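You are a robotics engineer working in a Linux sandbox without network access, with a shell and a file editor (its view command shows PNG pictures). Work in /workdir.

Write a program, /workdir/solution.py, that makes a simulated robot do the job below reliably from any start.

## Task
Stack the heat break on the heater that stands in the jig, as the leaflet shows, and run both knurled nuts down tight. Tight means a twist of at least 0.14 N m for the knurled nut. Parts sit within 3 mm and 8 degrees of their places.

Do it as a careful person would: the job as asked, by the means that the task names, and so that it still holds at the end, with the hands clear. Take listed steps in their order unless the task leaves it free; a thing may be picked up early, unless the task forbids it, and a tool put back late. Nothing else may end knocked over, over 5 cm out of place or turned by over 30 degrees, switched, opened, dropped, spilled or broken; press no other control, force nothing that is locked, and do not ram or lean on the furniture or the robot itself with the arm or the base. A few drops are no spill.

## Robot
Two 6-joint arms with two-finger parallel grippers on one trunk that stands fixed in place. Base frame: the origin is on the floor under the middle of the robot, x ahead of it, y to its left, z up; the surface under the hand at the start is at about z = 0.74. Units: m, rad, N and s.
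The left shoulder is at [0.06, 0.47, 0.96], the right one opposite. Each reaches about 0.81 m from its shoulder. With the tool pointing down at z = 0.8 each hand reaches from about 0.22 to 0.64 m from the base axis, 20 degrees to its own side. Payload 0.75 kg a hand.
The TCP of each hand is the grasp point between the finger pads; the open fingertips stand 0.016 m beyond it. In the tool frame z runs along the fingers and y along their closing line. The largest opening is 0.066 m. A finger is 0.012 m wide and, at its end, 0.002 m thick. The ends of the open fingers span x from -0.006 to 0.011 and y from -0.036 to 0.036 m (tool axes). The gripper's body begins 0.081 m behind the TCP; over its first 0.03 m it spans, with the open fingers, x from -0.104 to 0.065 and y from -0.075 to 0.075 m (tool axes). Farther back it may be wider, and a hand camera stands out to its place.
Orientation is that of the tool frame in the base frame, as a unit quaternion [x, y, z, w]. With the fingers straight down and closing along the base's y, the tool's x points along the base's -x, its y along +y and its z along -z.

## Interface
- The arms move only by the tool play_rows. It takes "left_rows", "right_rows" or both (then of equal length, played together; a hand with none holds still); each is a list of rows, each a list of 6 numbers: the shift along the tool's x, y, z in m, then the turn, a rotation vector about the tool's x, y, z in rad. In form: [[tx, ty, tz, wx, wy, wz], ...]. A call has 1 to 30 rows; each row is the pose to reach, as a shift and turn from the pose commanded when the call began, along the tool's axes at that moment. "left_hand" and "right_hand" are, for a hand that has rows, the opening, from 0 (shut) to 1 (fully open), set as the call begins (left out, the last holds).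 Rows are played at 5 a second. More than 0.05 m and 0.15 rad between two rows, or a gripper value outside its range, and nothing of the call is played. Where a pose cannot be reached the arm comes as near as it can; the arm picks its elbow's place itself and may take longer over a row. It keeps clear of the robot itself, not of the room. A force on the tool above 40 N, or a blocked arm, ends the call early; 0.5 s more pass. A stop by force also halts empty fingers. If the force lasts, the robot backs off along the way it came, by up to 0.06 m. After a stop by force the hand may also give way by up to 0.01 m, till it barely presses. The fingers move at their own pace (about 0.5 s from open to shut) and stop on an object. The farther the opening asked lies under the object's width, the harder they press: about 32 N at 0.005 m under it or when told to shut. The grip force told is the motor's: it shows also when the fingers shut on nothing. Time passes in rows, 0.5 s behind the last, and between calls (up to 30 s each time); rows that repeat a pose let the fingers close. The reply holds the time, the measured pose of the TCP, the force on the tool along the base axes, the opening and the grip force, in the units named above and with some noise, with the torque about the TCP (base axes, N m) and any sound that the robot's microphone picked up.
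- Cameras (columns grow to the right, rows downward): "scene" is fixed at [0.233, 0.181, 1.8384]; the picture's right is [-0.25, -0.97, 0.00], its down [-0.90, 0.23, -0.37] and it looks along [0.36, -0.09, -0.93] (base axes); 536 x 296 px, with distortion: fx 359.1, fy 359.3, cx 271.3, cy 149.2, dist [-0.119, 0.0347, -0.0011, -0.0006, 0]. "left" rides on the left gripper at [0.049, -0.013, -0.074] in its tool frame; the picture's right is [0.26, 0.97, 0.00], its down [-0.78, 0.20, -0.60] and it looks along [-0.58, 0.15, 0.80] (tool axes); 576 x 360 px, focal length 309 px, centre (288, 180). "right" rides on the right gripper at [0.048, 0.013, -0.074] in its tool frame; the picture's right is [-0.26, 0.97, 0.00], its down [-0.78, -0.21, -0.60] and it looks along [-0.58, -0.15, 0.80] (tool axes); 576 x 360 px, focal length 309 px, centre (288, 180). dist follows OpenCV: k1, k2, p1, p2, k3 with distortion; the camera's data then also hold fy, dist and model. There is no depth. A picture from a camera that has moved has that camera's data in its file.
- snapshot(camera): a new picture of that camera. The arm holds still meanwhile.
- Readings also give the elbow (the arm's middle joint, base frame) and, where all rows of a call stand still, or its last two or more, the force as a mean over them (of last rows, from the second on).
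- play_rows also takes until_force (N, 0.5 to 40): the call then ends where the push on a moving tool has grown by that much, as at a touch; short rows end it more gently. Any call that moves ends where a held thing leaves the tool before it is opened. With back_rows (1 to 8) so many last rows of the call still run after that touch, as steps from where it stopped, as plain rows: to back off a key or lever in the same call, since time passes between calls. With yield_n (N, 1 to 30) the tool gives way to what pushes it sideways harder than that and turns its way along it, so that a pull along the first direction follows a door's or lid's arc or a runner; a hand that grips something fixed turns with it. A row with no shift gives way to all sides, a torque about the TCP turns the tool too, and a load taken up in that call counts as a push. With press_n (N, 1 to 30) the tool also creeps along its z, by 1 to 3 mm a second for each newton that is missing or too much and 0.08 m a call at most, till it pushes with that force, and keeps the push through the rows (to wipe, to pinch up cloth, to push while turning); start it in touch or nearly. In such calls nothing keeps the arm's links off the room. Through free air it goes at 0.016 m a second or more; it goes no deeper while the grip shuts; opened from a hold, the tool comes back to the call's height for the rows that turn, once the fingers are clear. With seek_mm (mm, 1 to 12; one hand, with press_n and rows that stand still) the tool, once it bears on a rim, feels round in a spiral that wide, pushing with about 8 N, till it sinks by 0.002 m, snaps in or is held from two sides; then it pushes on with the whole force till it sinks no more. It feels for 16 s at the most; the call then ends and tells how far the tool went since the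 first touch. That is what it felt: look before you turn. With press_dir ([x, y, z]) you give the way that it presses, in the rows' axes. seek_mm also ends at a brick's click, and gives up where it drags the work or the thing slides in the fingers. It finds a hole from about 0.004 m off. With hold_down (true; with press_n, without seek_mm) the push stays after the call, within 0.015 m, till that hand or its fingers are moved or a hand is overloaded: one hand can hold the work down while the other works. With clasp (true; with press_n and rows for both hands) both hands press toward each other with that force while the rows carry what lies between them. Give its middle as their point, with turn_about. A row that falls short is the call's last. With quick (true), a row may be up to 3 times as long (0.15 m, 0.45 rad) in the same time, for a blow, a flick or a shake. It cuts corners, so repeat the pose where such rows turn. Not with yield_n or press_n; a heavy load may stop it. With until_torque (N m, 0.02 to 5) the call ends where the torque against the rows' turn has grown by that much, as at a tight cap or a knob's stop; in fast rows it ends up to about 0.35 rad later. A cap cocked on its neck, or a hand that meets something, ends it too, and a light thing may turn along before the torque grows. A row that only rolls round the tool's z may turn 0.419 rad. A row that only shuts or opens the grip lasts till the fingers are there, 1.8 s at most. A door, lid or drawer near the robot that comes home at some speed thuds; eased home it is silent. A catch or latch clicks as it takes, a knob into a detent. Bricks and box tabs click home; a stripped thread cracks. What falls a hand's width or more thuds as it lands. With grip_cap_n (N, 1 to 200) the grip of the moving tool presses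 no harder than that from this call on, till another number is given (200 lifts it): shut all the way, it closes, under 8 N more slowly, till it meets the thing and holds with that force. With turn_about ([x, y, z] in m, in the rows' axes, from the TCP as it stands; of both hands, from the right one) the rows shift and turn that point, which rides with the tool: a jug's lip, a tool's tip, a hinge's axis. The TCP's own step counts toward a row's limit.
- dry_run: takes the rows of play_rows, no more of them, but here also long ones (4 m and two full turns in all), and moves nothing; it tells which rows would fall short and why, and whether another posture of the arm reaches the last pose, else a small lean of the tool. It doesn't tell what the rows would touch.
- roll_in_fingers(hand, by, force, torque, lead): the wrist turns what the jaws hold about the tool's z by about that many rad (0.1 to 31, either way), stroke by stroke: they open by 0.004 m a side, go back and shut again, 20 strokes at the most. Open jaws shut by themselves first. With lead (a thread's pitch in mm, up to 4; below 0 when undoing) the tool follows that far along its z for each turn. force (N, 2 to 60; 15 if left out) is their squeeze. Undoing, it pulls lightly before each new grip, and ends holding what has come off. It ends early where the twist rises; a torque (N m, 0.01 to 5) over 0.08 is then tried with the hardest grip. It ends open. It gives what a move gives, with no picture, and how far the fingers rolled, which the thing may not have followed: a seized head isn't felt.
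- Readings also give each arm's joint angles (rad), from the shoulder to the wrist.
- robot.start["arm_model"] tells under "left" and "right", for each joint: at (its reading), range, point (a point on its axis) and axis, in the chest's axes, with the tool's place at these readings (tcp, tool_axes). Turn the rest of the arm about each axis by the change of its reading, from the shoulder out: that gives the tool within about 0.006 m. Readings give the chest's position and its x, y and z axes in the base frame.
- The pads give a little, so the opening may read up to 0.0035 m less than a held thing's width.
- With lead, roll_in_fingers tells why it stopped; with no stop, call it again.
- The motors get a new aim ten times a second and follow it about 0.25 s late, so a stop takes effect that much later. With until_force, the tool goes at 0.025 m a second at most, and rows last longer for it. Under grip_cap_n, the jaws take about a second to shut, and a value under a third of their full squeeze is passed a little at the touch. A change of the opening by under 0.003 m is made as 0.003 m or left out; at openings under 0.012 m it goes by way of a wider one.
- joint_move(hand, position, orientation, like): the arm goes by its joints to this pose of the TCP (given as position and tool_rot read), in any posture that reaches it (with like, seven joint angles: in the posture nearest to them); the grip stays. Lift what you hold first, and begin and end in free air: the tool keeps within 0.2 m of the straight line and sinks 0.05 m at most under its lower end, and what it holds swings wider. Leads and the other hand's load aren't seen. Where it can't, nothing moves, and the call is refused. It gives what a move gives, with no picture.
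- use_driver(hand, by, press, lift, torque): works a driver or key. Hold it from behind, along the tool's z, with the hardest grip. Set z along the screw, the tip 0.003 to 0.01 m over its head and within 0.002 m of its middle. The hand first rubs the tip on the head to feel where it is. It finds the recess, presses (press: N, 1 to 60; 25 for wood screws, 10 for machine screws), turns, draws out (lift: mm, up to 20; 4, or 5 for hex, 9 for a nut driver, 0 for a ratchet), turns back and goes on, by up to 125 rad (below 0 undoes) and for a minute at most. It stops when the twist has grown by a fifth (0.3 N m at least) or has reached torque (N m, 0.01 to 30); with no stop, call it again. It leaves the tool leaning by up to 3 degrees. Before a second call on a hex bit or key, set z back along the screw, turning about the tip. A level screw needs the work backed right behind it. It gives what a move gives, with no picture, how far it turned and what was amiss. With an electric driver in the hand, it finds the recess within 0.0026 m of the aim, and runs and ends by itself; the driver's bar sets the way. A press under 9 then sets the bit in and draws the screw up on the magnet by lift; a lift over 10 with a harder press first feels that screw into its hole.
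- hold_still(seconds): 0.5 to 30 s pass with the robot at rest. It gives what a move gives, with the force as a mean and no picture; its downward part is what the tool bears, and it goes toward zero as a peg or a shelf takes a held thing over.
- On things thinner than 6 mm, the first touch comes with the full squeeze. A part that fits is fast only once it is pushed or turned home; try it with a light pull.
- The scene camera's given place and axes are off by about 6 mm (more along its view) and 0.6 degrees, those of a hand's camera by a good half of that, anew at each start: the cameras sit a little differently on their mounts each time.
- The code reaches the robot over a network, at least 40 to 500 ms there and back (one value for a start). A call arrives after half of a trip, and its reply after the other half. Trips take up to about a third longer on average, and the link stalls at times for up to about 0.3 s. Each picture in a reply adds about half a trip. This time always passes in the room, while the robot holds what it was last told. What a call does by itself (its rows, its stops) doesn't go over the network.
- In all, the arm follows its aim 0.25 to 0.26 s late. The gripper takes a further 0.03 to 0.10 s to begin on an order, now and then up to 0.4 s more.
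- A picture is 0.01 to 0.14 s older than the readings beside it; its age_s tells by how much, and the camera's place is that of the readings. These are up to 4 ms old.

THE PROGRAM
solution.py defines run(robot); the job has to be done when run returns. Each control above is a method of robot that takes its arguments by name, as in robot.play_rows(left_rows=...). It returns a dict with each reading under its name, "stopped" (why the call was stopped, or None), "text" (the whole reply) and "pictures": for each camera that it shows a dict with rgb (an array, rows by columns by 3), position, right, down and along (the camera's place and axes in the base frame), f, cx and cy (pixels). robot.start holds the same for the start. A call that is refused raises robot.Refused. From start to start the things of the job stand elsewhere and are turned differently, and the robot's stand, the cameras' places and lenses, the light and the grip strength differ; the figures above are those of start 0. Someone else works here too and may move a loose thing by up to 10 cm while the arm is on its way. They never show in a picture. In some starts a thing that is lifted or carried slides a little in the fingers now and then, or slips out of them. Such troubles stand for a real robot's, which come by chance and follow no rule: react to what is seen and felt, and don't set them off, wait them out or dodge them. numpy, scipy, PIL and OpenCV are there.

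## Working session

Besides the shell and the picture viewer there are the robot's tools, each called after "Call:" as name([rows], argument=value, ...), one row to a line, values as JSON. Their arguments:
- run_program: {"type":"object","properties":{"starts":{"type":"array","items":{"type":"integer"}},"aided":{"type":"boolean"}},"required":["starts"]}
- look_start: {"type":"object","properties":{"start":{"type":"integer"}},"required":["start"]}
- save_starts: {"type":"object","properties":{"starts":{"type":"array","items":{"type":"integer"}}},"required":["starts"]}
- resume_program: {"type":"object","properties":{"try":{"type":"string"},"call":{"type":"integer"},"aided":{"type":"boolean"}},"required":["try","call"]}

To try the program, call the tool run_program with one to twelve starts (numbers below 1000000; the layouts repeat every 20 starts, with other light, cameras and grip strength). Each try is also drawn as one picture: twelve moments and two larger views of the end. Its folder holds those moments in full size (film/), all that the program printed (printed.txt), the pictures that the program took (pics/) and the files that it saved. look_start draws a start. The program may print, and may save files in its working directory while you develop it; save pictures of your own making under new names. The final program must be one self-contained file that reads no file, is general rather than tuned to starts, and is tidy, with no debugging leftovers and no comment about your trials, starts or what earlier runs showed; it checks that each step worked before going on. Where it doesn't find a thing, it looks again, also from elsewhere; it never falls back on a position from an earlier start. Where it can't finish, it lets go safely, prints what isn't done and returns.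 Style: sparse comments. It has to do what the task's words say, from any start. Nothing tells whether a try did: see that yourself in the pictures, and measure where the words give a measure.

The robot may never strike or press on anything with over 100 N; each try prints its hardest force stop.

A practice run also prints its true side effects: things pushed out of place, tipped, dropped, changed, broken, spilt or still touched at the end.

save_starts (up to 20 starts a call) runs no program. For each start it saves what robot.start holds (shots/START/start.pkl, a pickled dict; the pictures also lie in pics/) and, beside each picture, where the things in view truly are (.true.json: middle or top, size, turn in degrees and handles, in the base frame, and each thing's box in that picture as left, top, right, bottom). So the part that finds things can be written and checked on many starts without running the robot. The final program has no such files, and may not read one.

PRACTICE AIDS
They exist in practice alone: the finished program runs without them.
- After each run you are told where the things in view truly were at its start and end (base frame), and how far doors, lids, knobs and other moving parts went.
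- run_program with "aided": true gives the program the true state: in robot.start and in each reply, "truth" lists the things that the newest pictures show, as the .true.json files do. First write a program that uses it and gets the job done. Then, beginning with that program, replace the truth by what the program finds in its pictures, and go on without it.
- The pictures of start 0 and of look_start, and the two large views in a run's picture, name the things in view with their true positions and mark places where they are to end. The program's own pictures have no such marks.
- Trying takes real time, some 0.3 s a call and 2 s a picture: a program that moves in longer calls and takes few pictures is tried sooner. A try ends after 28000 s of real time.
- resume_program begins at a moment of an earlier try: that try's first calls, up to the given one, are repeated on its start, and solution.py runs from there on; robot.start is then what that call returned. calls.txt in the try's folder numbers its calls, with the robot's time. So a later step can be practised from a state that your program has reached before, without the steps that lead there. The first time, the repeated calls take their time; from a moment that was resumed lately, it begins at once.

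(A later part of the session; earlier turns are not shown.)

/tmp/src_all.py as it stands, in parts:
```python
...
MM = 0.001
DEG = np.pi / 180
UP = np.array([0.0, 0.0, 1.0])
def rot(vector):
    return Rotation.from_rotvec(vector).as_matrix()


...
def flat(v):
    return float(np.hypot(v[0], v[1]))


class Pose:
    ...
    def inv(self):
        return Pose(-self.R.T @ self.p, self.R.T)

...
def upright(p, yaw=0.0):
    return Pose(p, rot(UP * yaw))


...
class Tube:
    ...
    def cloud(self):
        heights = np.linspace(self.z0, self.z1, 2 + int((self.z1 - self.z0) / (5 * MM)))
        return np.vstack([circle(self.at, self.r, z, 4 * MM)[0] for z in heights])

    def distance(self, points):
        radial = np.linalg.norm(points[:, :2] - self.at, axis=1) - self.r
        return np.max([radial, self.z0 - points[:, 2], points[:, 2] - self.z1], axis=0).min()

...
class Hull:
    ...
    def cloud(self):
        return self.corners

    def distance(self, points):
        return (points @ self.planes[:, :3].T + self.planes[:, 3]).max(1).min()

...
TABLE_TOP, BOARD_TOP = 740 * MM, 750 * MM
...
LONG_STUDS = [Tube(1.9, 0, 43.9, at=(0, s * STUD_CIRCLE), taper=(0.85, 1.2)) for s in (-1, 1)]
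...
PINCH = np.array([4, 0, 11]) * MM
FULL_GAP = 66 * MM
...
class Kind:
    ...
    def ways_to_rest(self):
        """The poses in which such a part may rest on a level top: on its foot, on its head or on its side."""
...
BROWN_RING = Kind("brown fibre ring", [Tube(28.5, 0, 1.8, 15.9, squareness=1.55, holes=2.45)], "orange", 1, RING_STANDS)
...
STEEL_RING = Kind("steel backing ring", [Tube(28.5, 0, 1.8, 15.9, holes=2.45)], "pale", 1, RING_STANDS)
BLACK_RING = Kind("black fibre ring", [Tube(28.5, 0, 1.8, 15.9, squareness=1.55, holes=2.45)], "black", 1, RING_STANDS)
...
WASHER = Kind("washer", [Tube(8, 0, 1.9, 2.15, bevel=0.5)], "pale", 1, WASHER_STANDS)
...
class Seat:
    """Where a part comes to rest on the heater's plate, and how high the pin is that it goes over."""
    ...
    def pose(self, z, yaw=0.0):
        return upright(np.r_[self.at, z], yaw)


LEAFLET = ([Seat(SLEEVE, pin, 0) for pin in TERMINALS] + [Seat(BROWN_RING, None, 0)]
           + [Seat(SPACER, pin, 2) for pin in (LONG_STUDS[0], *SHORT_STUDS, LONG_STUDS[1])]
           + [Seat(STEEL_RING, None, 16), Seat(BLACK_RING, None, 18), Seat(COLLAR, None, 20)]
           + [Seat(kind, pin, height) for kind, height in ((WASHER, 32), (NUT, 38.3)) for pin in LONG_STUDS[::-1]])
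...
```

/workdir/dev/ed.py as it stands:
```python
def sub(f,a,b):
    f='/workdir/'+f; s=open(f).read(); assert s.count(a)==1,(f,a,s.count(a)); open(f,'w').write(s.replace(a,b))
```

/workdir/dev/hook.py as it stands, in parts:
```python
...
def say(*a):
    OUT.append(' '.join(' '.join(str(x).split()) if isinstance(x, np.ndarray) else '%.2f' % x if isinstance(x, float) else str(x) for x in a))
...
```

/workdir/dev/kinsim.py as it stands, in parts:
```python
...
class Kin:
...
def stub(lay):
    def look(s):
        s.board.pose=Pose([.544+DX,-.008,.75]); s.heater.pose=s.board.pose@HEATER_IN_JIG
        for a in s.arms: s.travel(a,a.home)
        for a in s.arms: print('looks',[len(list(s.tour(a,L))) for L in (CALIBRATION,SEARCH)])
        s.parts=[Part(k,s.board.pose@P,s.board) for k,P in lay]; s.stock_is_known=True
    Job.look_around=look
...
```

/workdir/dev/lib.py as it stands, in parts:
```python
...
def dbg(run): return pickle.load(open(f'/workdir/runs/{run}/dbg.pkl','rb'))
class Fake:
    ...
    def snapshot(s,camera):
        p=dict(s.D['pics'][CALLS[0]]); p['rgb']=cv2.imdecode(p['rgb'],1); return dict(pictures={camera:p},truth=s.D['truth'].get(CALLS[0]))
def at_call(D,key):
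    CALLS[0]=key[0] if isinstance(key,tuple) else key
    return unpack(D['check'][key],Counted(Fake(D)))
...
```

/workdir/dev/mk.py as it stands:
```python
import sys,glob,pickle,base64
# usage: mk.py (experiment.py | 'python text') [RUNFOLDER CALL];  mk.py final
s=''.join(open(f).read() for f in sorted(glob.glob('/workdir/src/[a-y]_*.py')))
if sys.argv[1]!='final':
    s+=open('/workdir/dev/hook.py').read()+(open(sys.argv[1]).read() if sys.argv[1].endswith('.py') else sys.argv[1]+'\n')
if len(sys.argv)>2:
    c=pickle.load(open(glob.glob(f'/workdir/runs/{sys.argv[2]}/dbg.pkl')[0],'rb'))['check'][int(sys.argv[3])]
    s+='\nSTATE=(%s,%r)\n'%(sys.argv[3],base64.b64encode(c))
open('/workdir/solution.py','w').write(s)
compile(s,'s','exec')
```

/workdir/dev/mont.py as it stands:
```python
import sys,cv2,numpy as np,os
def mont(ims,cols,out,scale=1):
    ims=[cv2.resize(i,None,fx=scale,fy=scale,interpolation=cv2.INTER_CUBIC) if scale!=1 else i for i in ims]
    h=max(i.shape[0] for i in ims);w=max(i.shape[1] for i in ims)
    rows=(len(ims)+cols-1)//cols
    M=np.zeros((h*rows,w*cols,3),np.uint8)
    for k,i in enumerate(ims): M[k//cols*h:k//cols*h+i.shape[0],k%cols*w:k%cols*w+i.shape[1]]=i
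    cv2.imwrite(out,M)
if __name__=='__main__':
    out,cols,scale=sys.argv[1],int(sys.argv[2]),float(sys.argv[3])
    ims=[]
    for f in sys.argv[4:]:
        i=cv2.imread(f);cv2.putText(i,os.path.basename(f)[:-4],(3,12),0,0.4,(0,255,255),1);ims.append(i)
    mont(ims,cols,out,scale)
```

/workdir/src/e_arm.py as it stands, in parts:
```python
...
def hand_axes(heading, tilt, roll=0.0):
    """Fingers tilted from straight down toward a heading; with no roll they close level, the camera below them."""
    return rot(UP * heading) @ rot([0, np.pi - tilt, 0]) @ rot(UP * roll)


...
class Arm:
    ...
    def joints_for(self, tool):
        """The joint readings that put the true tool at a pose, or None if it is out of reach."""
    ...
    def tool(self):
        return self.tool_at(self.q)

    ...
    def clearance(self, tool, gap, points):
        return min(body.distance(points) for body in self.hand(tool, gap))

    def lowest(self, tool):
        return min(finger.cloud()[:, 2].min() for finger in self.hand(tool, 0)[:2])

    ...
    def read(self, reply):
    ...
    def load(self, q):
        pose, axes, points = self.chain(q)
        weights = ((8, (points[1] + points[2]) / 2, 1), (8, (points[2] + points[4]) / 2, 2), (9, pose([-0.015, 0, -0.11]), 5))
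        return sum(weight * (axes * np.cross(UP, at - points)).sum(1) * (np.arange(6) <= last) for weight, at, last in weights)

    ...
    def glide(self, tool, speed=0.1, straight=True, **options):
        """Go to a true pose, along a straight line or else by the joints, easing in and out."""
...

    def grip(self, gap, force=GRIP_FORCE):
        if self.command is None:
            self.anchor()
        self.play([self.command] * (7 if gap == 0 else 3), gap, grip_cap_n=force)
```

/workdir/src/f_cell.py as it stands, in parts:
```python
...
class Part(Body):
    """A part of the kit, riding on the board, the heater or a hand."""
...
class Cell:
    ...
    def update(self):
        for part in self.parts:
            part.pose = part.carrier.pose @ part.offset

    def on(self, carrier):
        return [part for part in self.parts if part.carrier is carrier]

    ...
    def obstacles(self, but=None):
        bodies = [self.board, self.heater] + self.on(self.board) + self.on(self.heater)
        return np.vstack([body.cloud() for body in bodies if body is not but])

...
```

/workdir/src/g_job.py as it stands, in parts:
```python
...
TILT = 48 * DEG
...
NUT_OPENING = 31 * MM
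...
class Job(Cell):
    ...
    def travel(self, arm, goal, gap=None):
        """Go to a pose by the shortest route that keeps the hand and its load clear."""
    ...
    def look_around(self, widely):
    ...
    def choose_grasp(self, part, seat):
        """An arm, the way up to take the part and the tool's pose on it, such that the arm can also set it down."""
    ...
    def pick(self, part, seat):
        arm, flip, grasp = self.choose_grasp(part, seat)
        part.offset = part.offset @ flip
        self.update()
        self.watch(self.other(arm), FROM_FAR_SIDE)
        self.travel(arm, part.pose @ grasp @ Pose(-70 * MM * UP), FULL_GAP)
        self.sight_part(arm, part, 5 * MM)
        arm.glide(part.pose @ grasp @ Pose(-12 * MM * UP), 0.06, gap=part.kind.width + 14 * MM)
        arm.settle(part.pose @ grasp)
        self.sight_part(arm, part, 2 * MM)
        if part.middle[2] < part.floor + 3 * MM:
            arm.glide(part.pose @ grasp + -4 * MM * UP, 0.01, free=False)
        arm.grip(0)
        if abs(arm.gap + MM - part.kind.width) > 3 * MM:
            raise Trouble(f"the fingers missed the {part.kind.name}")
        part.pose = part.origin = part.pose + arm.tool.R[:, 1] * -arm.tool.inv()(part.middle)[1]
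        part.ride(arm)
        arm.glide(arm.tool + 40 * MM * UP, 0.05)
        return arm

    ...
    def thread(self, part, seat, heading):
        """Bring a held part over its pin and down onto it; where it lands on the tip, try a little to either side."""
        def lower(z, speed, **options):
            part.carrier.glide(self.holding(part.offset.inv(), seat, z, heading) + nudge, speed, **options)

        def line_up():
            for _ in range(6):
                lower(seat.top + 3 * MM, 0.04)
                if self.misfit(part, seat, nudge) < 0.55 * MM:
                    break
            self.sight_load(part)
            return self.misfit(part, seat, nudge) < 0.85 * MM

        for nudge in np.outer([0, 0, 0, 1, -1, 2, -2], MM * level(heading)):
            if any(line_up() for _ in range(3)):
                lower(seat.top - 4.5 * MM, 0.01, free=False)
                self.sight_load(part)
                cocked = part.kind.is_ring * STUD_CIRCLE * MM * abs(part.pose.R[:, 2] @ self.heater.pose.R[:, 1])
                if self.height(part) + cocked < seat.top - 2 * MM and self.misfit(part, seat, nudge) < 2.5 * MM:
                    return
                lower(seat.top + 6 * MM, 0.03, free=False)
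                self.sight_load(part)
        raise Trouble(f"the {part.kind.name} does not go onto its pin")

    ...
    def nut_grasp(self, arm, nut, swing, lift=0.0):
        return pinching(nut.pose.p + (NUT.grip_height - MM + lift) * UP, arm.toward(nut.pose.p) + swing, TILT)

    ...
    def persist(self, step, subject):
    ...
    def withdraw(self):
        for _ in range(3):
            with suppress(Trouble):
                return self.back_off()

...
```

```bash
cd /workdir && python3 - <<'E'
import sys; sys.path.insert(0,'dev')
from ed import sub
sub('dev/kinsim.py',"def look(s):","def look(s,widely):")
sub('dev/kinsim.py',"s.stock_is_known=True","s.greys={1:1,2:2}")
E
python3 dev/kinsim.py 1 0 | cut -c1-150 | grep -v choose_ | tail -32
cat > dev/e14.py <<'E'

def drop(job, part, at, height, turn=np.zeros(3)):
    seat = next(s for s in LEAFLET if s.kind is part.kind)
    arm = job.pick(part, seat)
    P = Pose(job.board.pose(np.r_[at, height] * MM), rot(np.array(turn) * DEG) @ part.pose.R)
    job.travel(arm, P @ part.offset.inv() + 0.03 * UP); arm.glide(P @ part.offset.inv(), .05)
    job.parts.remove(part); arm.grip(FULL_GAP); arm.glide(arm.tool + .05 * UP)
    say('dropped', part.kind.name)
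_grip = Arm.grip
def grip_(s, gap, *a):
    if gap == 0: say('   before grip low', (s.lowest(s.tool) - BOARD_TOP) / MM, 'roll', s.tool.R[2, 1] / DEG, s.reply[s.side + '_ft_force'])
    _grip(s, gap, *a)
    if gap == 0: say('   after grip low', (s.lowest(s.tool) - BOARD_TOP) / MM, 'gap', s.gap / MM, s.reply[s.side + '_ft_force']); s.robot.snapshot(camera=s.side)
Arm.grip = grip_
ATTEMPTS = 3
def main(robot):
    key = KEYS.index(round(robot.start['left_position'][0] + robot.start['right_position'][0], 4)) % 4
    job = Job(robot); job.look_around(False)
    K = lambda kind, i=0: [p for p in job.parts if p.kind is kind][i]
    if key in (0, 2):
        drop(job, K(BROWN_RING), (-100, 60), 12); drop(job, K(STEEL_RING), (34, 154), 20); drop(job, K(BLACK_RING), (-110, -70), 12)
        job.seats = [Seat(BROWN_RING, None, 0), Seat(STEEL_RING, None, 2), Seat(BLACK_RING, None, 4)]
    else:
        drop(job, K(WASHER), (-110, -70), 12); drop(job, K(WASHER), (25, -160), 12)
        job.seats = [Seat(WASHER, p, 0) for p in LONG_STUDS]
    LEAFLET.extend(job.seats)
    job.look_around(False)
    while job.seats:
        try: job.persist(job.fill, job.seats[0])
        except Trouble as t: print('FAILED', t); job.withdraw()
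        job.seats.pop(0)
E
python3 - <<'E' >> dev/e14.py
import pickle
print('KEYS =',[round(s['left_position'][0]+s['right_position'][0],4) for s in (pickle.load(open(f'/workdir/shots/{n}/start.pkl','rb')) for n in range(20))])
E
tail -1 dev/e14.py; python3 dev/mk.py dev/e14.py
```

```text
  108 travel left 110
  115 travel left 117
STEP 117 fill 5 ceramic spacer t 377.40 real 18
  122 travel left 125
STEP 131 fill 6 ceramic spacer t 417.80 real 21
  136 travel left 138
STEP 144 fill 7 steel backing ring t 450.20 real 25
  149 travel left 151
STEP 157 fill 8 black fibre ring t 482.80 real 26
  157 travel left 159
  159 travel right 161
  165 travel right 167
  173 travel right 175
STEP 175 fill 9 black collar t 536.20 real 29
  180 travel right 182
  188 travel right 190
STEP 190 fill 10 washer t 571.80 real 31
  195 travel right 197
  202 travel right 204
STEP 204 fill 11 washer t 604.80 real 34
  209 travel right 211
  216 travel right 218
STEP 218 fill 12 knurled nut t 638.60 real 37
  218 travel right 220
  224 travel right 226
  231 travel right 233
STEP 233 fill 13 knurled nut t 679.20 real 41
  238 travel right 240
STEP 246 tighten 14 knurled nut t 709.40 real 44
  247 travel left 250
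STEP 270 tighten 14 knurled nut t 799.80 real 45
STEP 292 tighten 14 knurled nut t 881.00 real 45
KEYS = [0.5769, 0.6874, 0.6855, 0.6002, 0.5987, 0.6676, 0.5703, 0.6948, 0.6996, 0.5472, 0.6736, 0.5655, 0.6492, 0.654, 0.6956, 0.5927, 0.6517, 0.6868, 0.5944, 0.6557]
```

Call:
run_program(starts=[0,1,2,3], aided=true)

```text
start 0: the program ran to its end; ended at 151 s after 53 calls; force stops 0; side effects: hb brown is still touched; picture: runs/020_start0/film.png
truly, at the start (base frame, m): brown fibre ring middle [0.619, 0.122, 0.763], turned -90.0 degrees; steel backing ring middle [0.619, 0.212, 0.763], turned -90.0 degrees; black fibre ring middle [0.619, -0.138, 0.763], turned -90.0 degrees; thick black collar middle [0.619, -0.228, 0.756], turned -90.0 degrees; ceramic spacer middle [0.529, 0.112, 0.757], turned -90.0 degrees; ceramic spacer middle [0.529, 0.162, 0.757], turned -90.0 degrees; ceramic spacer middle [0.474, 0.112, 0.757], turned -90.0 degrees; ceramic spacer middle [0.474, 0.162, 0.757], turned -90.0 degrees; red terminal sleeve middle [0.529, 0.217, 0.762], turned -90.0 degrees; wide washer middle [0.529, -0.128, 0.763], turned -90.0 degrees; red terminal sleeve middle [0.474, 0.217, 0.762], turned -90.0 degrees; wide washer middle [0.474, -0.128, 0.763], turned -90.0 degrees; knurled nut middle [0.529, -0.193, 0.756], turned -90.0 degrees; knurled nut middle [0.474, -0.193, 0.756], turned -90.0 degrees; upright heater middle [0.554, -0.008, 0.85], turned -90.0 degrees; heat break kit board middle [0.544, -0.008, 0.798], turned -90.0 degrees
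truly, at the end (base frame, m): brown fibre ring middle [0.444, 0.05, 0.793], turned -90.0 degrees; steel backing ring middle [0.619, 0.212, 0.763], turned -90.0 degrees; black fibre ring middle [0.619, -0.138, 0.763], turned -90.0 degrees; thick black collar middle [0.619, -0.228, 0.756], turned -90.0 degrees; ceramic spacer middle [0.529, 0.162, 0.757], turned -90.0 degrees; ceramic spacer middle [0.474, 0.162, 0.757], turned -90.0 degrees; red terminal sleeve middle [0.529, 0.217, 0.762], turned -90.0 degrees; red terminal sleeve middle [0.474, 0.217, 0.762], turned -90.0 degrees; knurled nut middle [0.529, -0.193, 0.756], turned -90.0 degrees; knurled nut middle [0.474, -0.193, 0.756], turned -90.0 degrees; heat break kit board middle [0.544, -0.008, 0.798], turned -90.0 degrees; upright heater middle [0.554, -0.008, 0.85], turned -90.0 degrees; heat break kit leaflet middle [0.821, 0.278, 0.873], turned -88.0 degrees

start 1: the program ran to its end; ended at 426 s after 175 calls; force stops 0; side effects: none; picture: runs/020_start1/film.png
truly, at the start (base frame, m): brown fibre ring middle [0.619, 0.122, 0.763], turned -90.0 degrees; steel backing ring middle [0.619, 0.212, 0.763], turned -90.0 degrees; black fibre ring middle [0.619, -0.138, 0.763], turned -90.0 degrees; thick black collar middle [0.619, -0.228, 0.756], turned -90.0 degrees; ceramic spacer middle [0.529, 0.112, 0.757], turned -90.0 degrees; ceramic spacer middle [0.529, 0.162, 0.757], turned -90.0 degrees; ceramic spacer middle [0.474, 0.112, 0.757], turned -90.0 degrees; ceramic spacer middle [0.474, 0.162, 0.757], turned -90.0 degrees; red terminal sleeve middle [0.529, 0.217, 0.762], turned -90.0 degrees; wide washer middle [0.529, -0.128, 0.763], turned -90.0 degrees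; red terminal sleeve middle [0.474, 0.217, 0.762], turned -90.0 degrees; wide washer middle [0.474, -0.128, 0.763], turned -90.0 degrees; knurled nut middle [0.529, -0.193, 0.756], turned -90.0 degrees; knurled nut middle [0.474, -0.193, 0.756], turned -90.0 degrees; upright heater middle [0.554, -0.008, 0.85], turned -90.0 degrees; heat break kit board middle [0.544, -0.008, 0.798], turned -90.0 degrees
truly, at the end (base frame, m): brown fibre ring middle [0.619, 0.122, 0.763], turned -90.0 degrees; steel backing ring middle [0.619, 0.212, 0.763], turned -90.0 degrees; black fibre ring middle [0.619, -0.138, 0.763], turned -90.0 degrees; thick black collar middle [0.619, -0.228, 0.756], turned -90.0 degrees; ceramic spacer middle [0.529, 0.112, 0.757], turned -90.0 degrees; ceramic spacer middle [0.529, 0.162, 0.757], turned -90.0 degrees; ceramic spacer middle [0.474, 0.112, 0.757], turned -90.0 degrees; ceramic spacer middle [0.474, 0.162, 0.757], turned -90.0 degrees; red terminal sleeve middle [0.529, 0.217, 0.762], turned -90.0 degrees; wide washer middle [0.554, -0.03, 0.903], turned 66.0 degrees; red terminal sleeve middle [0.474, 0.217, 0.762], turned -90.0 degrees; wide washer middle [0.554, 0.015, 0.903], turned -43.0 degrees; knurled nut middle [0.529, -0.193, 0.756], turned -90.0 degrees; knurled nut middle [0.474, -0.193, 0.756], turned -90.0 degrees; upright heater middle [0.554, -0.008, 0.85], turned -90.0 degrees; heat break kit board middle [0.544, -0.008, 0.798], turned -90.0 degrees
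Trying again: the washer is not where it was.

start 2: the program ran to its end; ended at 195 s after 63 calls; force stops 0; side effects: hb brown is still touched; picture: runs/020_start2/film.png
truly, at the start (base frame, m): brown fibre ring middle [0.619, 0.122, 0.763], turned -90.0 degrees; steel backing ring middle [0.619, 0.212, 0.763], turned -90.0 degrees; black fibre ring middle [0.619, -0.138, 0.763], turned -90.0 degrees; thick black collar middle [0.619, -0.228, 0.756], turned -90.0 degrees; ceramic spacer middle [0.529, 0.112, 0.757], turned -90.0 degrees; ceramic spacer middle [0.529, 0.162, 0.757], turned -90.0 degrees; ceramic spacer middle [0.474, 0.112, 0.757], turned -90.0 degrees; ceramic spacer middle [0.474, 0.162, 0.757], turned -90.0 degrees; red terminal sleeve middle [0.529, 0.217, 0.762], turned -90.0 degrees; red terminal sleeve middle [0.474, 0.217, 0.762], turned -90.0 degrees; wide washer middle [0.474, -0.128, 0.763], turned -90.0 degrees; knurled nut middle [0.529, -0.193, 0.756], turned -90.0 degrees; knurled nut middle [0.474, -0.193, 0.756], turned -90.0 degrees; upright heater middle [0.554, -0.008, 0.85], turned -90.0 degrees; heat break kit board middle [0.544, -0.008, 0.798], turned -90.0 degrees
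truly, at the end (base frame, m): brown fibre ring middle [0.443, 0.052, 0.791], turned -90.0 degrees; steel backing ring middle [0.619, 0.212, 0.763], turned -90.0 degrees; black fibre ring middle [0.619, -0.138, 0.763], turned -90.0 degrees; thick black collar middle [0.619, -0.228, 0.756], turned -90.0 degrees; ceramic spacer middle [0.529, 0.112, 0.757], turned -90.0 degrees; ceramic spacer middle [0.529, 0.162, 0.757], turned -90.0 degrees; ceramic spacer middle [0.474, 0.112, 0.757], turned -90.0 degrees; ceramic spacer middle [0.474, 0.162, 0.757], turned -90.0 degrees; red terminal sleeve middle [0.529, 0.217, 0.762], turned -90.0 degrees; red terminal sleeve middle [0.474, 0.217, 0.762], turned -90.0 degrees; heat break kit board middle [0.544, -0.008, 0.798], turned -90.0 degrees; upright heater middle [0.554, -0.008, 0.85], turned -90.0 degrees; heat break kit leaflet middle [0.829, 0.239, 0.873], turned -92.0 degrees

start 3: the program ran to its end; ended at 649 s after 287 calls; force stops 0; side effects: none; picture: runs/020_start3/film.png
truly, at the start (base frame, m): brown fibre ring middle [0.619, 0.122, 0.763], turned -90.0 degrees; steel backing ring middle [0.619, 0.212, 0.763], turned -90.0 degrees; black fibre ring middle [0.619, -0.138, 0.763], turned -90.0 degrees; thick black collar middle [0.619, -0.228, 0.756], turned -90.0 degrees; ceramic spacer middle [0.529, 0.112, 0.757], turned -90.0 degrees; ceramic spacer middle [0.529, 0.162, 0.757], turned -90.0 degrees; ceramic spacer middle [0.474, 0.112, 0.757], turned -90.0 degrees; ceramic spacer middle [0.474, 0.162, 0.757], turned -90.0 degrees; red terminal sleeve middle [0.529, 0.217, 0.762], turned -90.0 degrees; wide washer middle [0.529, -0.128, 0.763], turned -90.0 degrees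; red terminal sleeve middle [0.474, 0.217, 0.762], turned -90.0 degrees; wide washer middle [0.474, -0.128, 0.763], turned -90.0 degrees; knurled nut middle [0.529, -0.193, 0.756], turned -90.0 degrees; knurled nut middle [0.474, -0.193, 0.756], turned -90.0 degrees; upright heater middle [0.554, -0.008, 0.85], turned -90.0 degrees; heat break kit board middle [0.544, -0.008, 0.798], turned -90.0 degrees
truly, at the end (base frame, m): brown fibre ring middle [0.619, 0.122, 0.763], turned -90.0 degrees; steel backing ring middle [0.619, 0.212, 0.763], turned -90.0 degrees; black fibre ring middle [0.619, -0.138, 0.763], turned -90.0 degrees; thick black collar middle [0.619, -0.228, 0.756], turned -90.0 degrees; ceramic spacer middle [0.529, 0.112, 0.757], turned -90.0 degrees; ceramic spacer middle [0.529, 0.162, 0.757], turned -90.0 degrees; ceramic spacer middle [0.474, 0.112, 0.757], turned -90.0 degrees; ceramic spacer middle [0.474, 0.162, 0.757], turned -90.0 degrees; red terminal sleeve middle [0.529, 0.217, 0.762], turned -90.0 degrees; wide washer middle [0.554, -0.03, 0.903], turned 41.0 degrees; red terminal sleeve middle [0.474, 0.217, 0.762], turned -90.0 degrees; wide washer middle [0.554, 0.015, 0.903], turned -89.0 degrees; knurled nut middle [0.529, -0.193, 0.756], turned -90.0 degrees; knurled nut middle [0.474, -0.193, 0.756], turned -90.0 degrees; upright heater middle [0.554, -0.007, 0.85], turned -90.0 degrees; heat break kit board middle [0.544, -0.008, 0.798], turned -90.0 degrees
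Trying again: the fingers missed the washer.
Trying again: the washer slipped out of the fingers.
FAILED the washer slipped out of the fingers
```

```bash
cd /workdir && tail -12 runs/020_start0/out.txt | cut -c1-200; tail -3 runs/020_start2/out.txt | cut -c1-200; cut -c1-190 runs/020_start1/out.txt
```

```text
         ~~~~^^^
  File "solution.py", line 1436, in main
    drop(job, K(BROWN_RING), (-100, 60), 12); drop(job, K(STEEL_RING), (34, 154), 20); drop(job, K(BLACK_RING), (-110, -70), 12)
    ~~~~^^^^^^^^^^^^^^^^^^^^^^^^^^^^^^^^^^^^
  File "solution.py", line 1421, in drop
    job.travel(arm, P @ part.offset.inv() + 0.03 * UP); arm.glide(P @ part.offset.inv(), .05)
                                                        ~~~~~~~~~^^^^^^^^^^^^^^^^^^^^^^^^^^^^
  File "solution.py", line 719, in glide
    raise Trouble(f"the {self.side} arm cannot reach {tool.p.round(3)}")
<run_path>.Trouble: the left arm cannot reach [0.43 0.06 0.77]

END 53 t 150.50 real 146
<run_path>.Trouble: the left arm cannot reach [0.43 0.06 0.77]

END 63 t 195.30 real 173
  5 calibrate 0 ['0.94', '0.86', '0.93', '0.98', '0.95', '0.98', '0.94', '0.94']
  22 calibrate 0 ['0.85', '0.95', '0.98', '0.96', '0.99', '0.95', '0.98', '0.93']
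  44 take_stock found 14 of 14 
  44 choose_grasp right tilt 48.00 head 88.64
  48 sight_part 0.91 d [ 0.2 -0.1 0.3 0. -0. 0. ] T -0.3 0.3 -0.3 y-90.0 t0
  51 sight_part 0.82 d [-0.4 -1.5 0.4 0. -0. 0. ] T 0.1 1.7 -0.7 y-90.0 t0
   before grip low 6.96 roll 0.10 [-6.2, -3.6, 2.3]
   after grip low 6.84 gap 15.30 [-4.7, -1.6, 2.2]
  44 pick gap 15.30
dropped washer
  59 choose_grasp right tilt 48.00 head 20.41
  61 sight_part 0.89 d [ 0. -0.3 0. 0. -0. 0. ] T 0.1 0.5 -0.1 y-90.0 t0
  65 sight_part 0.90 d [-0.7 -0.3 0.3 0. -0. 0. ] T 0.7 0.9 -0.4 y-90.0 t0
   before grip low 6.38 roll 0.05 [1.8, 3.0, -1.9]
   after grip low 6.32 gap 14.20 [1.2, 1.8, 0.5]
  59 pick gap 14.20
dropped washer
  93 take_stock found 2 of 2 [('washer', 27, -157, 1, 0), ('washer', -111, -68, 1, 0)]
STEP 93 fill 12 washer t 245.70 real 228
  93 choose_grasp right tilt 48.00 head 3.19
  96 sight_part 0.07 d [-0. -0.2 0. 0. -0. -0. ] T 80.8 -44.6 -0.0 y20.0 t0
  93 pick gap None
PRINT 97 Trying again: the washer is not where it was.
  119 take_stock found 2 of 2 [('washer', 27, -157, 1, 0), ('washer', -29, -113, 1, 0)]
STEP 119 fill 12 washer t 314.00 real 283
  119 choose_grasp right tilt 48.00 head 0.37
  122 sight_part 0.90 d [-0.2 -0.9 -0. -0. -0. -0. ] T -0.5 0.6 -0.1 y20.0 t0
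  125 sight_part 0.90 d [-1.2 0.5 0.6 -0. -0. 0. ] T 0.7 0.1 -0.6 y20.0 t0
   before grip low 0.81 roll 0.26 [-0.3, 1.5, 4.0]
   after grip low 0.74 gap 14.00 [0.5, -0.8, 5.1]
  119 pick gap 14.00
  130 choose_descent 43.07 0.90
  132 sight_load 0.89/0.92 0.86/0.98 0.86/1.00 d [ 0.1 0.2 -0.5 0.1 -0.1 0. ] at [ 1.1 -22.3 58.1 0.4 -0. ] T -0.1 0.3 -0.3 y65.0 t0
  134 choose_descent 43.06 0.90
  136 sight_load 0.91/0.92 0.88/0.93 0.87/0.90 d [-0.1 -0.1 0. 0. -0.1 -0. ] at [ -0.2 -23.2 45.6 0.3 -0. ] T 0.2 0.2 0.2 y66.0 t0
  139 sight_load 0.93/0.91 0.82/1.00 0.82/1.00 d [-0.3 -0.2 0.1 0. 0. -0. ] at [ -0.5 -23. 39.9 0.5 -0. ] T 0.5 1.0 -0.0 y66.0 t1
  130 set_down released at [ 0.3 -22.6 1. 0.2 -0. ]
  146 find_on_pin 0.90/0.94 0.98/1.00 [ 0.1 -22.1 0.1 0.2 0. ] T -0.1 0.1 -0.2 y66.0 t0
STEP 148 fill 13 washer t 370.40 real 368
  148 choose_grasp right tilt 48.00 head -24.57
  150 sight_part 0.97 d [-0.3 -0.7 0.1 -0. -0. 0. ] T 0.4 0.3 0.6 y-93.0 t0
  153 sight_part 0.79 d [-0.3 -0.3 0.3 -0. -0. 0. ] T 0.7 0.7 0.3 y-93.0 t0
   before grip low 0.92 roll 0.06 [-0.6, -0.6, 3.9]
   after grip low 0.78 gap 14.20 [-0.2, 0.0, 6.0]
  148 pick gap 14.20
  158 choose_descent 31.05 12.90
  160 sight_load 0.95/0.91 0.82/0.78 0.82/0.78 0.83/0.78 0.83/0.78 0.70/0.85 0.76/0.45 0.62/0.73 d [-0.7 -0.2 -0.3 0. -0.1 0. ] at [-0.8 22.5 59.3 0.1 -0. ] T -0.2 0.5 -0.4 y-37.0 t0
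  162 choose_descent 25.06 12.90
  163 sight_load 0.91/0.94 0.85/0.93 0.86/0.95 d [ 0.1 0. -0. 0.1 -0. 0. ] at [ 0.5 22.5 47.1 0.6 -0. ] T 0.5 0.5 -0.3 y-43.0 t0
  166 sight_load 0.88/0.93 0.82/0.83 0.82/0.86 d [ 0.1 -0. -0.1 0. -0. -0. ] at [ 0.3 23. 37. 0.5 -0. ] T -0.4 0.0 -0.2 y-43.0 t1
  158 set_down released at [ 0.1 22.4 12.8 0.1 -0. ]
  173 find_on_pin 0.91/0.91 1.00/1.00 [ 0. 22.5 0. 0.3 0. ] T -0.0 0.5 -0.2 y-43.0 t0
END 175 t 425.10 real 462
```

```bash
cd /workdir && cut -c1-190 runs/020_start3/out.txt | tail -n +17
```

```text
dropped washer
  97 take_stock found 2 of 2 [('washer', 28, -158, 1, 0), ('washer', -109, -68, 1, 0)]
STEP 97 fill 12 washer t 256.60 real 232
  97 choose_grasp right tilt 48.00 head 5.80
  100 sight_part 1.00 d [-0.4 0.4 -0.6 -0. -0. -0. ] T -0.0 -0.4 0.5 y-97.0 t0
  104 sight_part 0.77 d [ 0.3 -0.3 0. -0. -0. -0. ] T -0.3 -0.2 0.4 y-97.0 t0
   before grip low 0.61 roll 0.44 [-2.8, -3.4, 4.6]
   after grip low 0.47 gap 0.00 [-0.7, -1.4, 3.3]
  97 pick gap None
PRINT 108 Trying again: the fingers missed the washer.
  132 take_stock found 2 of 2 [('washer', -115, -66, 1, 0), ('washer', 28, -158, 1, 0)]
STEP 132 fill 12 washer t 336.60 real 330
  132 choose_grasp right tilt 48.00 head 64.87
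  135 sight_part 0.93 d [-0.4 0.1 -0.2 0. -0. 0. ] T 0.0 0.3 0.2 y-101.0 t0
  142 sight_part 0.88 d [-0.5 -0.5 0.3 0. -0. 0. ] T 0.5 0.8 -0.1 y-101.0 t0
   before grip low 0.75 roll 0.10 [-2.9, -0.9, 6.7]
   after grip low 0.75 gap 14.10 [-2.9, -2.6, 5.5]
  132 pick gap 14.10
  147 choose_descent 37.82 0.90
  !call 148 play_rows stopped in row 16 (right hand): the held thing left the tool; the commanded pose is now the measured one right joints allow a turn about the tool's z of: [3.142, -2.967
  147 set_down released at [-19.3 -13.8 78.9 3.5 -0. ]
PRINT 148 Trying again: the washer slipped out of the fingers.
  194 take_stock found 2 of 2 [('washer', -102, -99, 1, 0), ('washer', 27, -158, 1, 0)]
STEP 194 fill 12 washer t 468.70 real 461
  197 find_on_pin 0.82/0.92 0.54/0.34 0.71/0.43 0.56/0.35 0.56/0.29 0.57/0.37 0.40/0.36 0.41/0.32 None 
  199 choose_grasp right tilt 48.00 head 9.97
  204 sight_part 0.88 d [-0.3 0.7 -0.4 0. -0. -0. ] T -0.8 -0.5 0.9 y18.0 t0
  208 sight_part 0.76 d [ 0. -0.2 -0. -0. -0. 0. ] T -0.8 -0.3 0.9 y18.0 t0
   before grip low 0.68 roll 0.14 [-2.0, -2.9, 5.2]
   after grip low 0.85 gap 13.90 [-1.5, -1.5, 4.0]
  199 pick gap 13.90
  213 choose_descent 43.86 0.90
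  215 sight_load 0.89/0.91 0.83/0.94 0.83/0.97 d [-1.4 -0.5 0.7 0.2 0. 0. ] at [ -1.2 -22.7 62. 0.1 0. ] T 0.2 0.7 -0.2 y56.0 t0
  217 choose_descent 43.87 0.90
  221 sight_load 0.94/0.92 0.83/1.00 0.83/1.00 d [ 0.1 0.1 -0. 0.1 0. -0. ] at [ 0.2 -22.4 45.3 0.1 0. ] T -0.2 0.4 -0.5 y56.0 t1
  224 sight_load 0.93/0.92 0.70/0.92 0.65/0.86 0.73/0.92 0.82/0.97 d [-0.2 -0.2 0.1 -4.1 4.4 -0.3] at [ 0.1 -22.3 43.1 5.2 0. ] T 0.8 0.2 -0.2 y56.0 t6
  !call 227 play_rows stopped in row 2 (right hand): the held thing left the tool; the commanded pose is now the measured one right joints allow a turn about the tool's z of: [3.142, -2.967]
  213 set_down released at [ -1.6 -22.9 43.5 5.4 0. ]
PRINT 227 FAILED the washer slipped out of the fingers
STEP 234 fill 13 washer t 567.90 real 566
  234 choose_grasp right tilt 48.00 head 11.91
  238 sight_part 0.88 d [ 0.2 0.4 0.4 0. -0. -0. ] T -1.4 -0.4 -0.2 y-97.0 t0
  241 sight_part 0.83 d [-0.4 0.1 -0.1 0. -0. -0. ] T -0.9 -0.4 -0.1 y-97.0 t0
   before grip low 1.08 roll 0.11 [-1.7, -2.0, 8.2]
   after grip low 1.10 gap 14.30 [-0.1, -0.9, 5.2]
  234 pick gap 14.30
  246 choose_descent 25.86 12.90
  248 sight_load 0.87/0.91 0.85/0.88 0.84/0.89 d [-0.8 0. 0.4 -0. -0.1 0. ] at [-0.3 23.1 61.6 0.1 0. ] T 1.3 -0.1 0.2 y-88.0 t1
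  250 choose_descent 25.84 12.90
  254 sight_load 0.94/0.94 0.84/0.86 0.83/0.86 d [ 0.3 0.1 -0.1 -0.1 -0.1 0. ] at [ 0.4 22.6 47.1 0.1 0. ] T 0.6 -0.6 -0.2 y-88.0 t1
  257 sight_load 0.94/0.93 0.87/0.88 d [-0.4 -0.2 0.6 -3.1 7. -0. ] at [ 1.6 23.1 43.7 7.1 0. ] T 0.3 -0.2 0.2 y-87.0 t8
  260 sight_load 0.92/0.94 0.83/0.82 0.64/0.82 d [ 0.4 0.2 0.2 -0.2 0.3 -0. ] at [ 1.5 22.3 50.6 0.6 0. ] T 0.5 -0.3 0.2 y-87.0 t5
  267 sight_load 0.91/0.94 0.81/0.95 0.62/0.95 d [ 0. 0. -0. -0.1 0.3 0. ] at [-0.4 22.4 45.1 0.7 0. ] T 0.4 -0.4 -0.3 y-87.0 t4
  270 sight_load 0.93/0.94 0.83/0.90 0.71/0.85 d [ 0.1 0. -0. -0.1 0.2 0. ] at [ 0. 22.9 38.3 0.1 0. ] T -0.0 0.1 -0.4 y-87.0 t4
  273 sight_load 0.86/0.92 0.81/0.94 0.66/0.94 d [ 0.2 0.1 -0.1 -0.1 0.3 0. ] at [ 0.5 22.9 15.4 0.1 0. ] T 0.5 0.1 -0.5 y-87.0 t3
  276 sight_load 0.86/0.91 0.82/0.94 0.72/0.92 d [-0. 0. -0. -0.1 0.3 0. ] at [ 0.5 23. 15.8 0.1 0. ] T 0.5 0.0 0.0 y-87.0 t3
  279 sight_load 0.88/0.94 0.82/0.94 0.83/0.97 d [-0.1 -0.1 0. -0.1 0.3 0. ] at [ 0.3 23.1 15.8 0.3 0. ] T 0.7 -0.1 0.0 y-87.0 t3
  246 set_down released at [ 0.3 23.1 15.8 0.3 0. ]
  285 find_on_pin 0.91/0.93 1.00/1.00 [-0.2 22.9 0.1 0.4 0. ] T 0.2 -0.9 -0.3 y-89.0 t0
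END 287 t 648.80 real 701
```

```bash
cd /workdir && cat > /tmp/t1.py <<'E'
exec(open('/workdir/dev/lib.py').read())
for s,cs in ((1,(132,136,160,163)),(3,(215,221,248,254))):
    D=dbg(f'020_start{s}')
    for c in cs:
        job,a=at_call(D,(c,'sight_load')); print(s,c,a[0].offset(UP*MM)/MM)
E
python3 /tmp/t1.py; python3 - <<'E'
import pickle
D=pickle.load(open('/workdir/runs/020_start3/dbg.pkl','rb')); print([k for k in D['pics'] if 100<k<150 or 205<k<250])
E
python3 dev/ov.py 020_start3 3 2.5 "[105,108,146,209,212,226]" 160 130
```

```text
[101, 105, 108, 117, 119, 121, 123, 126, 128, 130, 132, 136, 143, 146, 209, 212, 216, 217, 222, 223, 225, 226, 239, 242, 245, 249]Traceback (most recent call last):
  File "/tmp/t1.py", line 5, in <module>
    job,a=at_call(D,(c,'sight_load')); print(s,c,a[0].offset(UP*MM)/MM)
          ~~~~~~~^^^^^^^^^^^^^^^^^^^^
  File "<string>", line 25, in at_call
  File "/tmp/src_all.py", line 1335, in unpack
    return U(io.BytesIO(zlib.decompress(blob))).load()
           ~~~~~~~~~~~~~~~~~~~~~~~~~~~~~~~~~~~~~~~~~^^
  File "/tmp/src_all.py", line 1334, in persistent_load
    def persistent_load(s, k): return robot if k == 'robot' else eval(k)
                                                                 ~~~~^^^
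  File "<string>", line 1, in <module>
IndexError: list index out of range
```

View /workdir/pics/m.png

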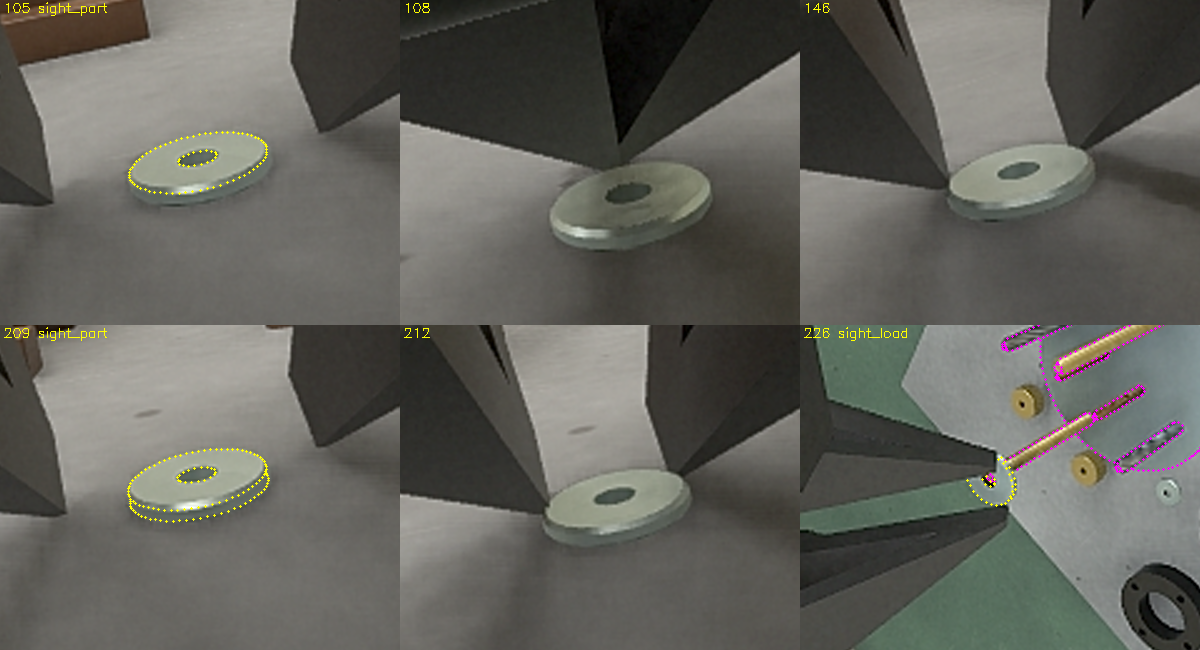

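```bash
cd /workdir && cat > /tmp/t1.py <<'E'
exec(open('/workdir/dev/lib.py').read())
LEAFLET.extend([Seat(WASHER, p, 0) for p in LONG_STUDS])
R=hand_axes(0,TILT)
for s,cs in ((1,(132,136,160,163)),(3,(215,221,248,254))):
    D=dbg(f'020_start{s}')
    for c in cs:
        job,a=at_call(D,(c,'sight_load')); o=a[0].offset(UP*MM); print(s,c,o/MM, R@(o-PINCH)/MM)
E
python3 /tmp/t1.py
```

```text
1 132 [ 8.91  0.   14.41] [-0.75  0.   -5.93]
1 136 [ 9.17  0.12 14.92] [-0.54  0.12 -6.46]
1 160 [ 9.53 -0.   14.14] [-1.37 -0.   -6.21]
1 163 [10.16  0.2  13.81] [-2.03  0.2  -6.46]
3 215 [11.25  0.   13.42] [-3.05  0.   -7.01]
3 221 [11.63  0.64 11.94] [-4.41  0.64 -6.3 ]
3 248 [10.14  0.   14.13] [-1.78  0.   -6.65]
3 254 [10.29  0.34 13.34] [-2.47  0.34 -6.24]
```

```bash
cd /workdir && python3 - <<'E'
import sys; sys.path.insert(0,'dev')
from ed import sub
J='src/g_job.py'
sub(J,'''            arm.glide(part.pose @ grasp + -4 * MM * UP, 0.01, free=False)
''','''            arm.touch_down(part.pose @ grasp)
''')
sub('src/e_arm.py','''    def grip(self''','''    def touch_down(self, tool):
        """Set the fingertips on the top just below a pose, making up for how the arm gives way."""
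        aim = tool + -4 * MM * UP
        for _ in range(4):
            self.glide(aim, 0.01, free=False)
            miss = (tool(PINCH) - self.tool(PINCH)) * [1, 1, 0]
            if flat(miss) < 0.8 * MM:
                break
            aim += miss

    def grip(self''')
sub(J,"[0, 0, 0, 1, -1, 2, -2]","[0, 0, 0, 0, 0.8, -0.8, 0, 1.6, -1.6]")
E
cat > dev/cover.py <<'E'
exec(open('/workdir/dev/lib.py').read())
D=dbg('019_start1'); ks=[k for k in D['check'] if not isinstance(k,tuple)]
job=at_call(D,ks[1]); rng=np.random.default_rng(0)
for kind,way in eval(sys.argv[1]):
    seat=next(s for s in LEAFLET if s.kind is kind); bad=[];n=0;t=time.time()
    while n<int(sys.argv[2]):
        at=np.r_[rng.uniform(-150,120),rng.uniform(-250,250),0]*MM; yaw=rng.uniform(0,360)
        p=Part(kind,job.board.pose@upright(at,yaw*DEG)@list(kind.ways_to_rest())[way][0],job.board)
        c=p.cloud(); c[:,2]=np.maximum(c[:,2],.752)
        if min(b.distance(c) for b in [job.board]+job.parts)<0.5*MM or p.distance(job.obstacles()[job.obstacles()[:,2]>.7505]*[1,1,0]+[0,0,.751])<0: continue
        n+=1
        try: job.choose_grasp(p,seat)
        except Trouble: bad.append((*(at[:2]/MM).round().astype(int).tolist(),round(yaw)))
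    print(kind.name,way,len(bad),'of',n,bad,round((time.time()-t)/n,1))
E
python3 dev/cover.py "[(STEEL_RING,0),(WASHER,0),(SLEEVE,1)]" 30 & python3 dev/cover.py "[(SPACER,0),(SPACER,1),(NUT,2),(NUT,1)]" 30; wait
```

```text
ceramic spacer 0 6 of 30 [(102, 158, 1), (45, 13, 112), (106, -20, 273), (102, -193, 262), (72, -10, 84), (55, 6, 334)] 2.0
ceramic spacer 1 14 of 30 [(2, -121, 87), (69, 30, 104), (109, -65, 199), (10, 174, 52), (72, -42, 299), (105, -187, 311), (88, 5, 124), (119, -92, 66), (109, 213, 269), (31, 107, 60), (-9, -206, 353), (114, 45, 115), (86, -14, 329), (68, -6, 356)] 0.2
knurled nut 2 21 of 30 [(-101, 232, 288), (27, 207, 23), (75, -59, 117), (118, 141, 175), (-36, 189, 31), (-120, -47, 0), (51, 176, 50), (40, 161, 353), (78, -38, 353), (113, 2, 271), (97, -12, 311), (39, -103, 276), (102, 92, 297), (92, 42, 14), (-55, -164, 141), (53, -30, 212), (-19, 199, 31), (38, -86, 63), (63, 28, 80), (44, 73, 220), (-44, 246, 333)] 0.1
knurled nut 1 30 of 30 [(-109, 45, 251), (-113, -94, 258), (93, -79, 86), (72, 42, 172), (-81, -214, 6), (7, -154, 351), (-121, -24, 142), (-87, 124, 232), (-98, 223, 59), (-43, -149, 338), (-124, -248, 116), (118, -118, 299), (-103, 43, 345), (116, 169, 280), (90, 66, 128), (-7, -137, 280), (-104, 39, 193), (31, 130, 40), (-88, 98, 250), (-97, 236, 242), (42, 172, 244), (-50, 38, 203), (103, -56, 59), (-96, 68, 284), (14, -154, 42), (-130, 26, 69), (-132, 137, 296), (-42, -103, 100), (-53, 38, 190), (-54, 69, 243)] 0.1
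steel backing ring 0 7 of 30 [(106, -20, 273), (72, -10, 84), (69, 30, 104), (72, -42, 299), (88, 5, 124), (114, 45, 115), (86, -14, 329)] 1.8
washer 0 8 of 30 [(68, -6, 356), (118, 141, 175), (78, -38, 353), (113, 2, 271), (97, -12, 311), (39, -103, 276), (92, 42, 14), (53, -30, 212)] 1.6
red sleeve 1 12 of 30 [(38, -86, 63), (63, 28, 80), (93, -79, 86), (72, 42, 172), (7, -154, 351), (118, -118, 299), (43, 240, 207), (116, 169, 280), (90, 66, 128), (31, 130, 40), (42, 172, 244), (103, -56, 59)] 0.2
```

```bash
cd /workdir && cat > /tmp/t1.py <<'E'
exec(open('/workdir/dev/lib.py').read())
for s in (1,4,6,8,11):
    D=dbg(f'019_start{s}'); ks=[k for k in D['check'] if not isinstance(k,tuple)]
    job=at_call(D,ks[-1])
    for nut in job.on(job.heater):
        o=nut.offset; nut.offset=nut.offset+UP*-4.3*MM; job.update()
        arm=min(job.arms,key=lambda a:flat(nut.pose.p-a.shoulder.p))
        print(s,ks[-1],arm.side,[(w,round(arm.clearance(job.nut_grasp(arm,nut,w*DEG),NUT_OPENING,job.obstacles(nut))/MM,1), (lambda q:q is not None and round(float(q[2]),2))(arm.joints_for(job.nut_grasp(arm,nut,w*DEG)))) for w in (-46,0,30,46)])
        nut.offset=o; job.update()
E
python3 /tmp/t1.py | sed 's/np.float64//g'; python3 dev/mk.py pass
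```

```text
1 481 left [(-46, (4.5), 0.62), (0, (6.5), 1.15), (30, (7.1), 0.94), (46, (7.1), 0.56)]
1 481 right [(-46, (7.2), 0.79), (0, (7.2), 1.27), (30, (4.6), 1.1), (46, (4.4), 0.82)]
4 556 left [(-46, (4.7), 0.57), (0, (6.5), 1.17), (30, (7.2), 0.98), (46, (7.3), 0.66)]
4 556 right [(-46, (7.4), 0.76), (0, (6.9), 1.22), (30, (4.7), 1.03), (46, (4.1), 0.72)]
6 523 left [(-46, (4.2), 0.7), (0, (6.7), 1.2), (30, (6.7), 1.01), (46, (6.8), 0.68)]
6 523 right [(-46, (6.8), 0.77), (0, (6.6), 1.27), (30, (4.9), 1.11), (46, (4.2), 0.86)]
8 583 left [(-46, (4.8), 0.64), (0, (6.4), 1.18), (30, (7.3), 0.99), (46, (7.4), 0.67)]
8 583 right [(-46, (7.1), 0.78), (0, (6.8), 1.25), (30, (5.2), 1.06), (46, (4.4), 0.77)]
11 599 left [(-46, (4.4), 0.66), (0, (6.7), 1.18), (30, (7.1), 0.99), (46, (7.0), 0.67)]
11 599 right [(-46, (7.4), 0.83), (0, (6.8), 1.29), (30, (4.9), 1.12), (46, (4.3), 0.86)]
```

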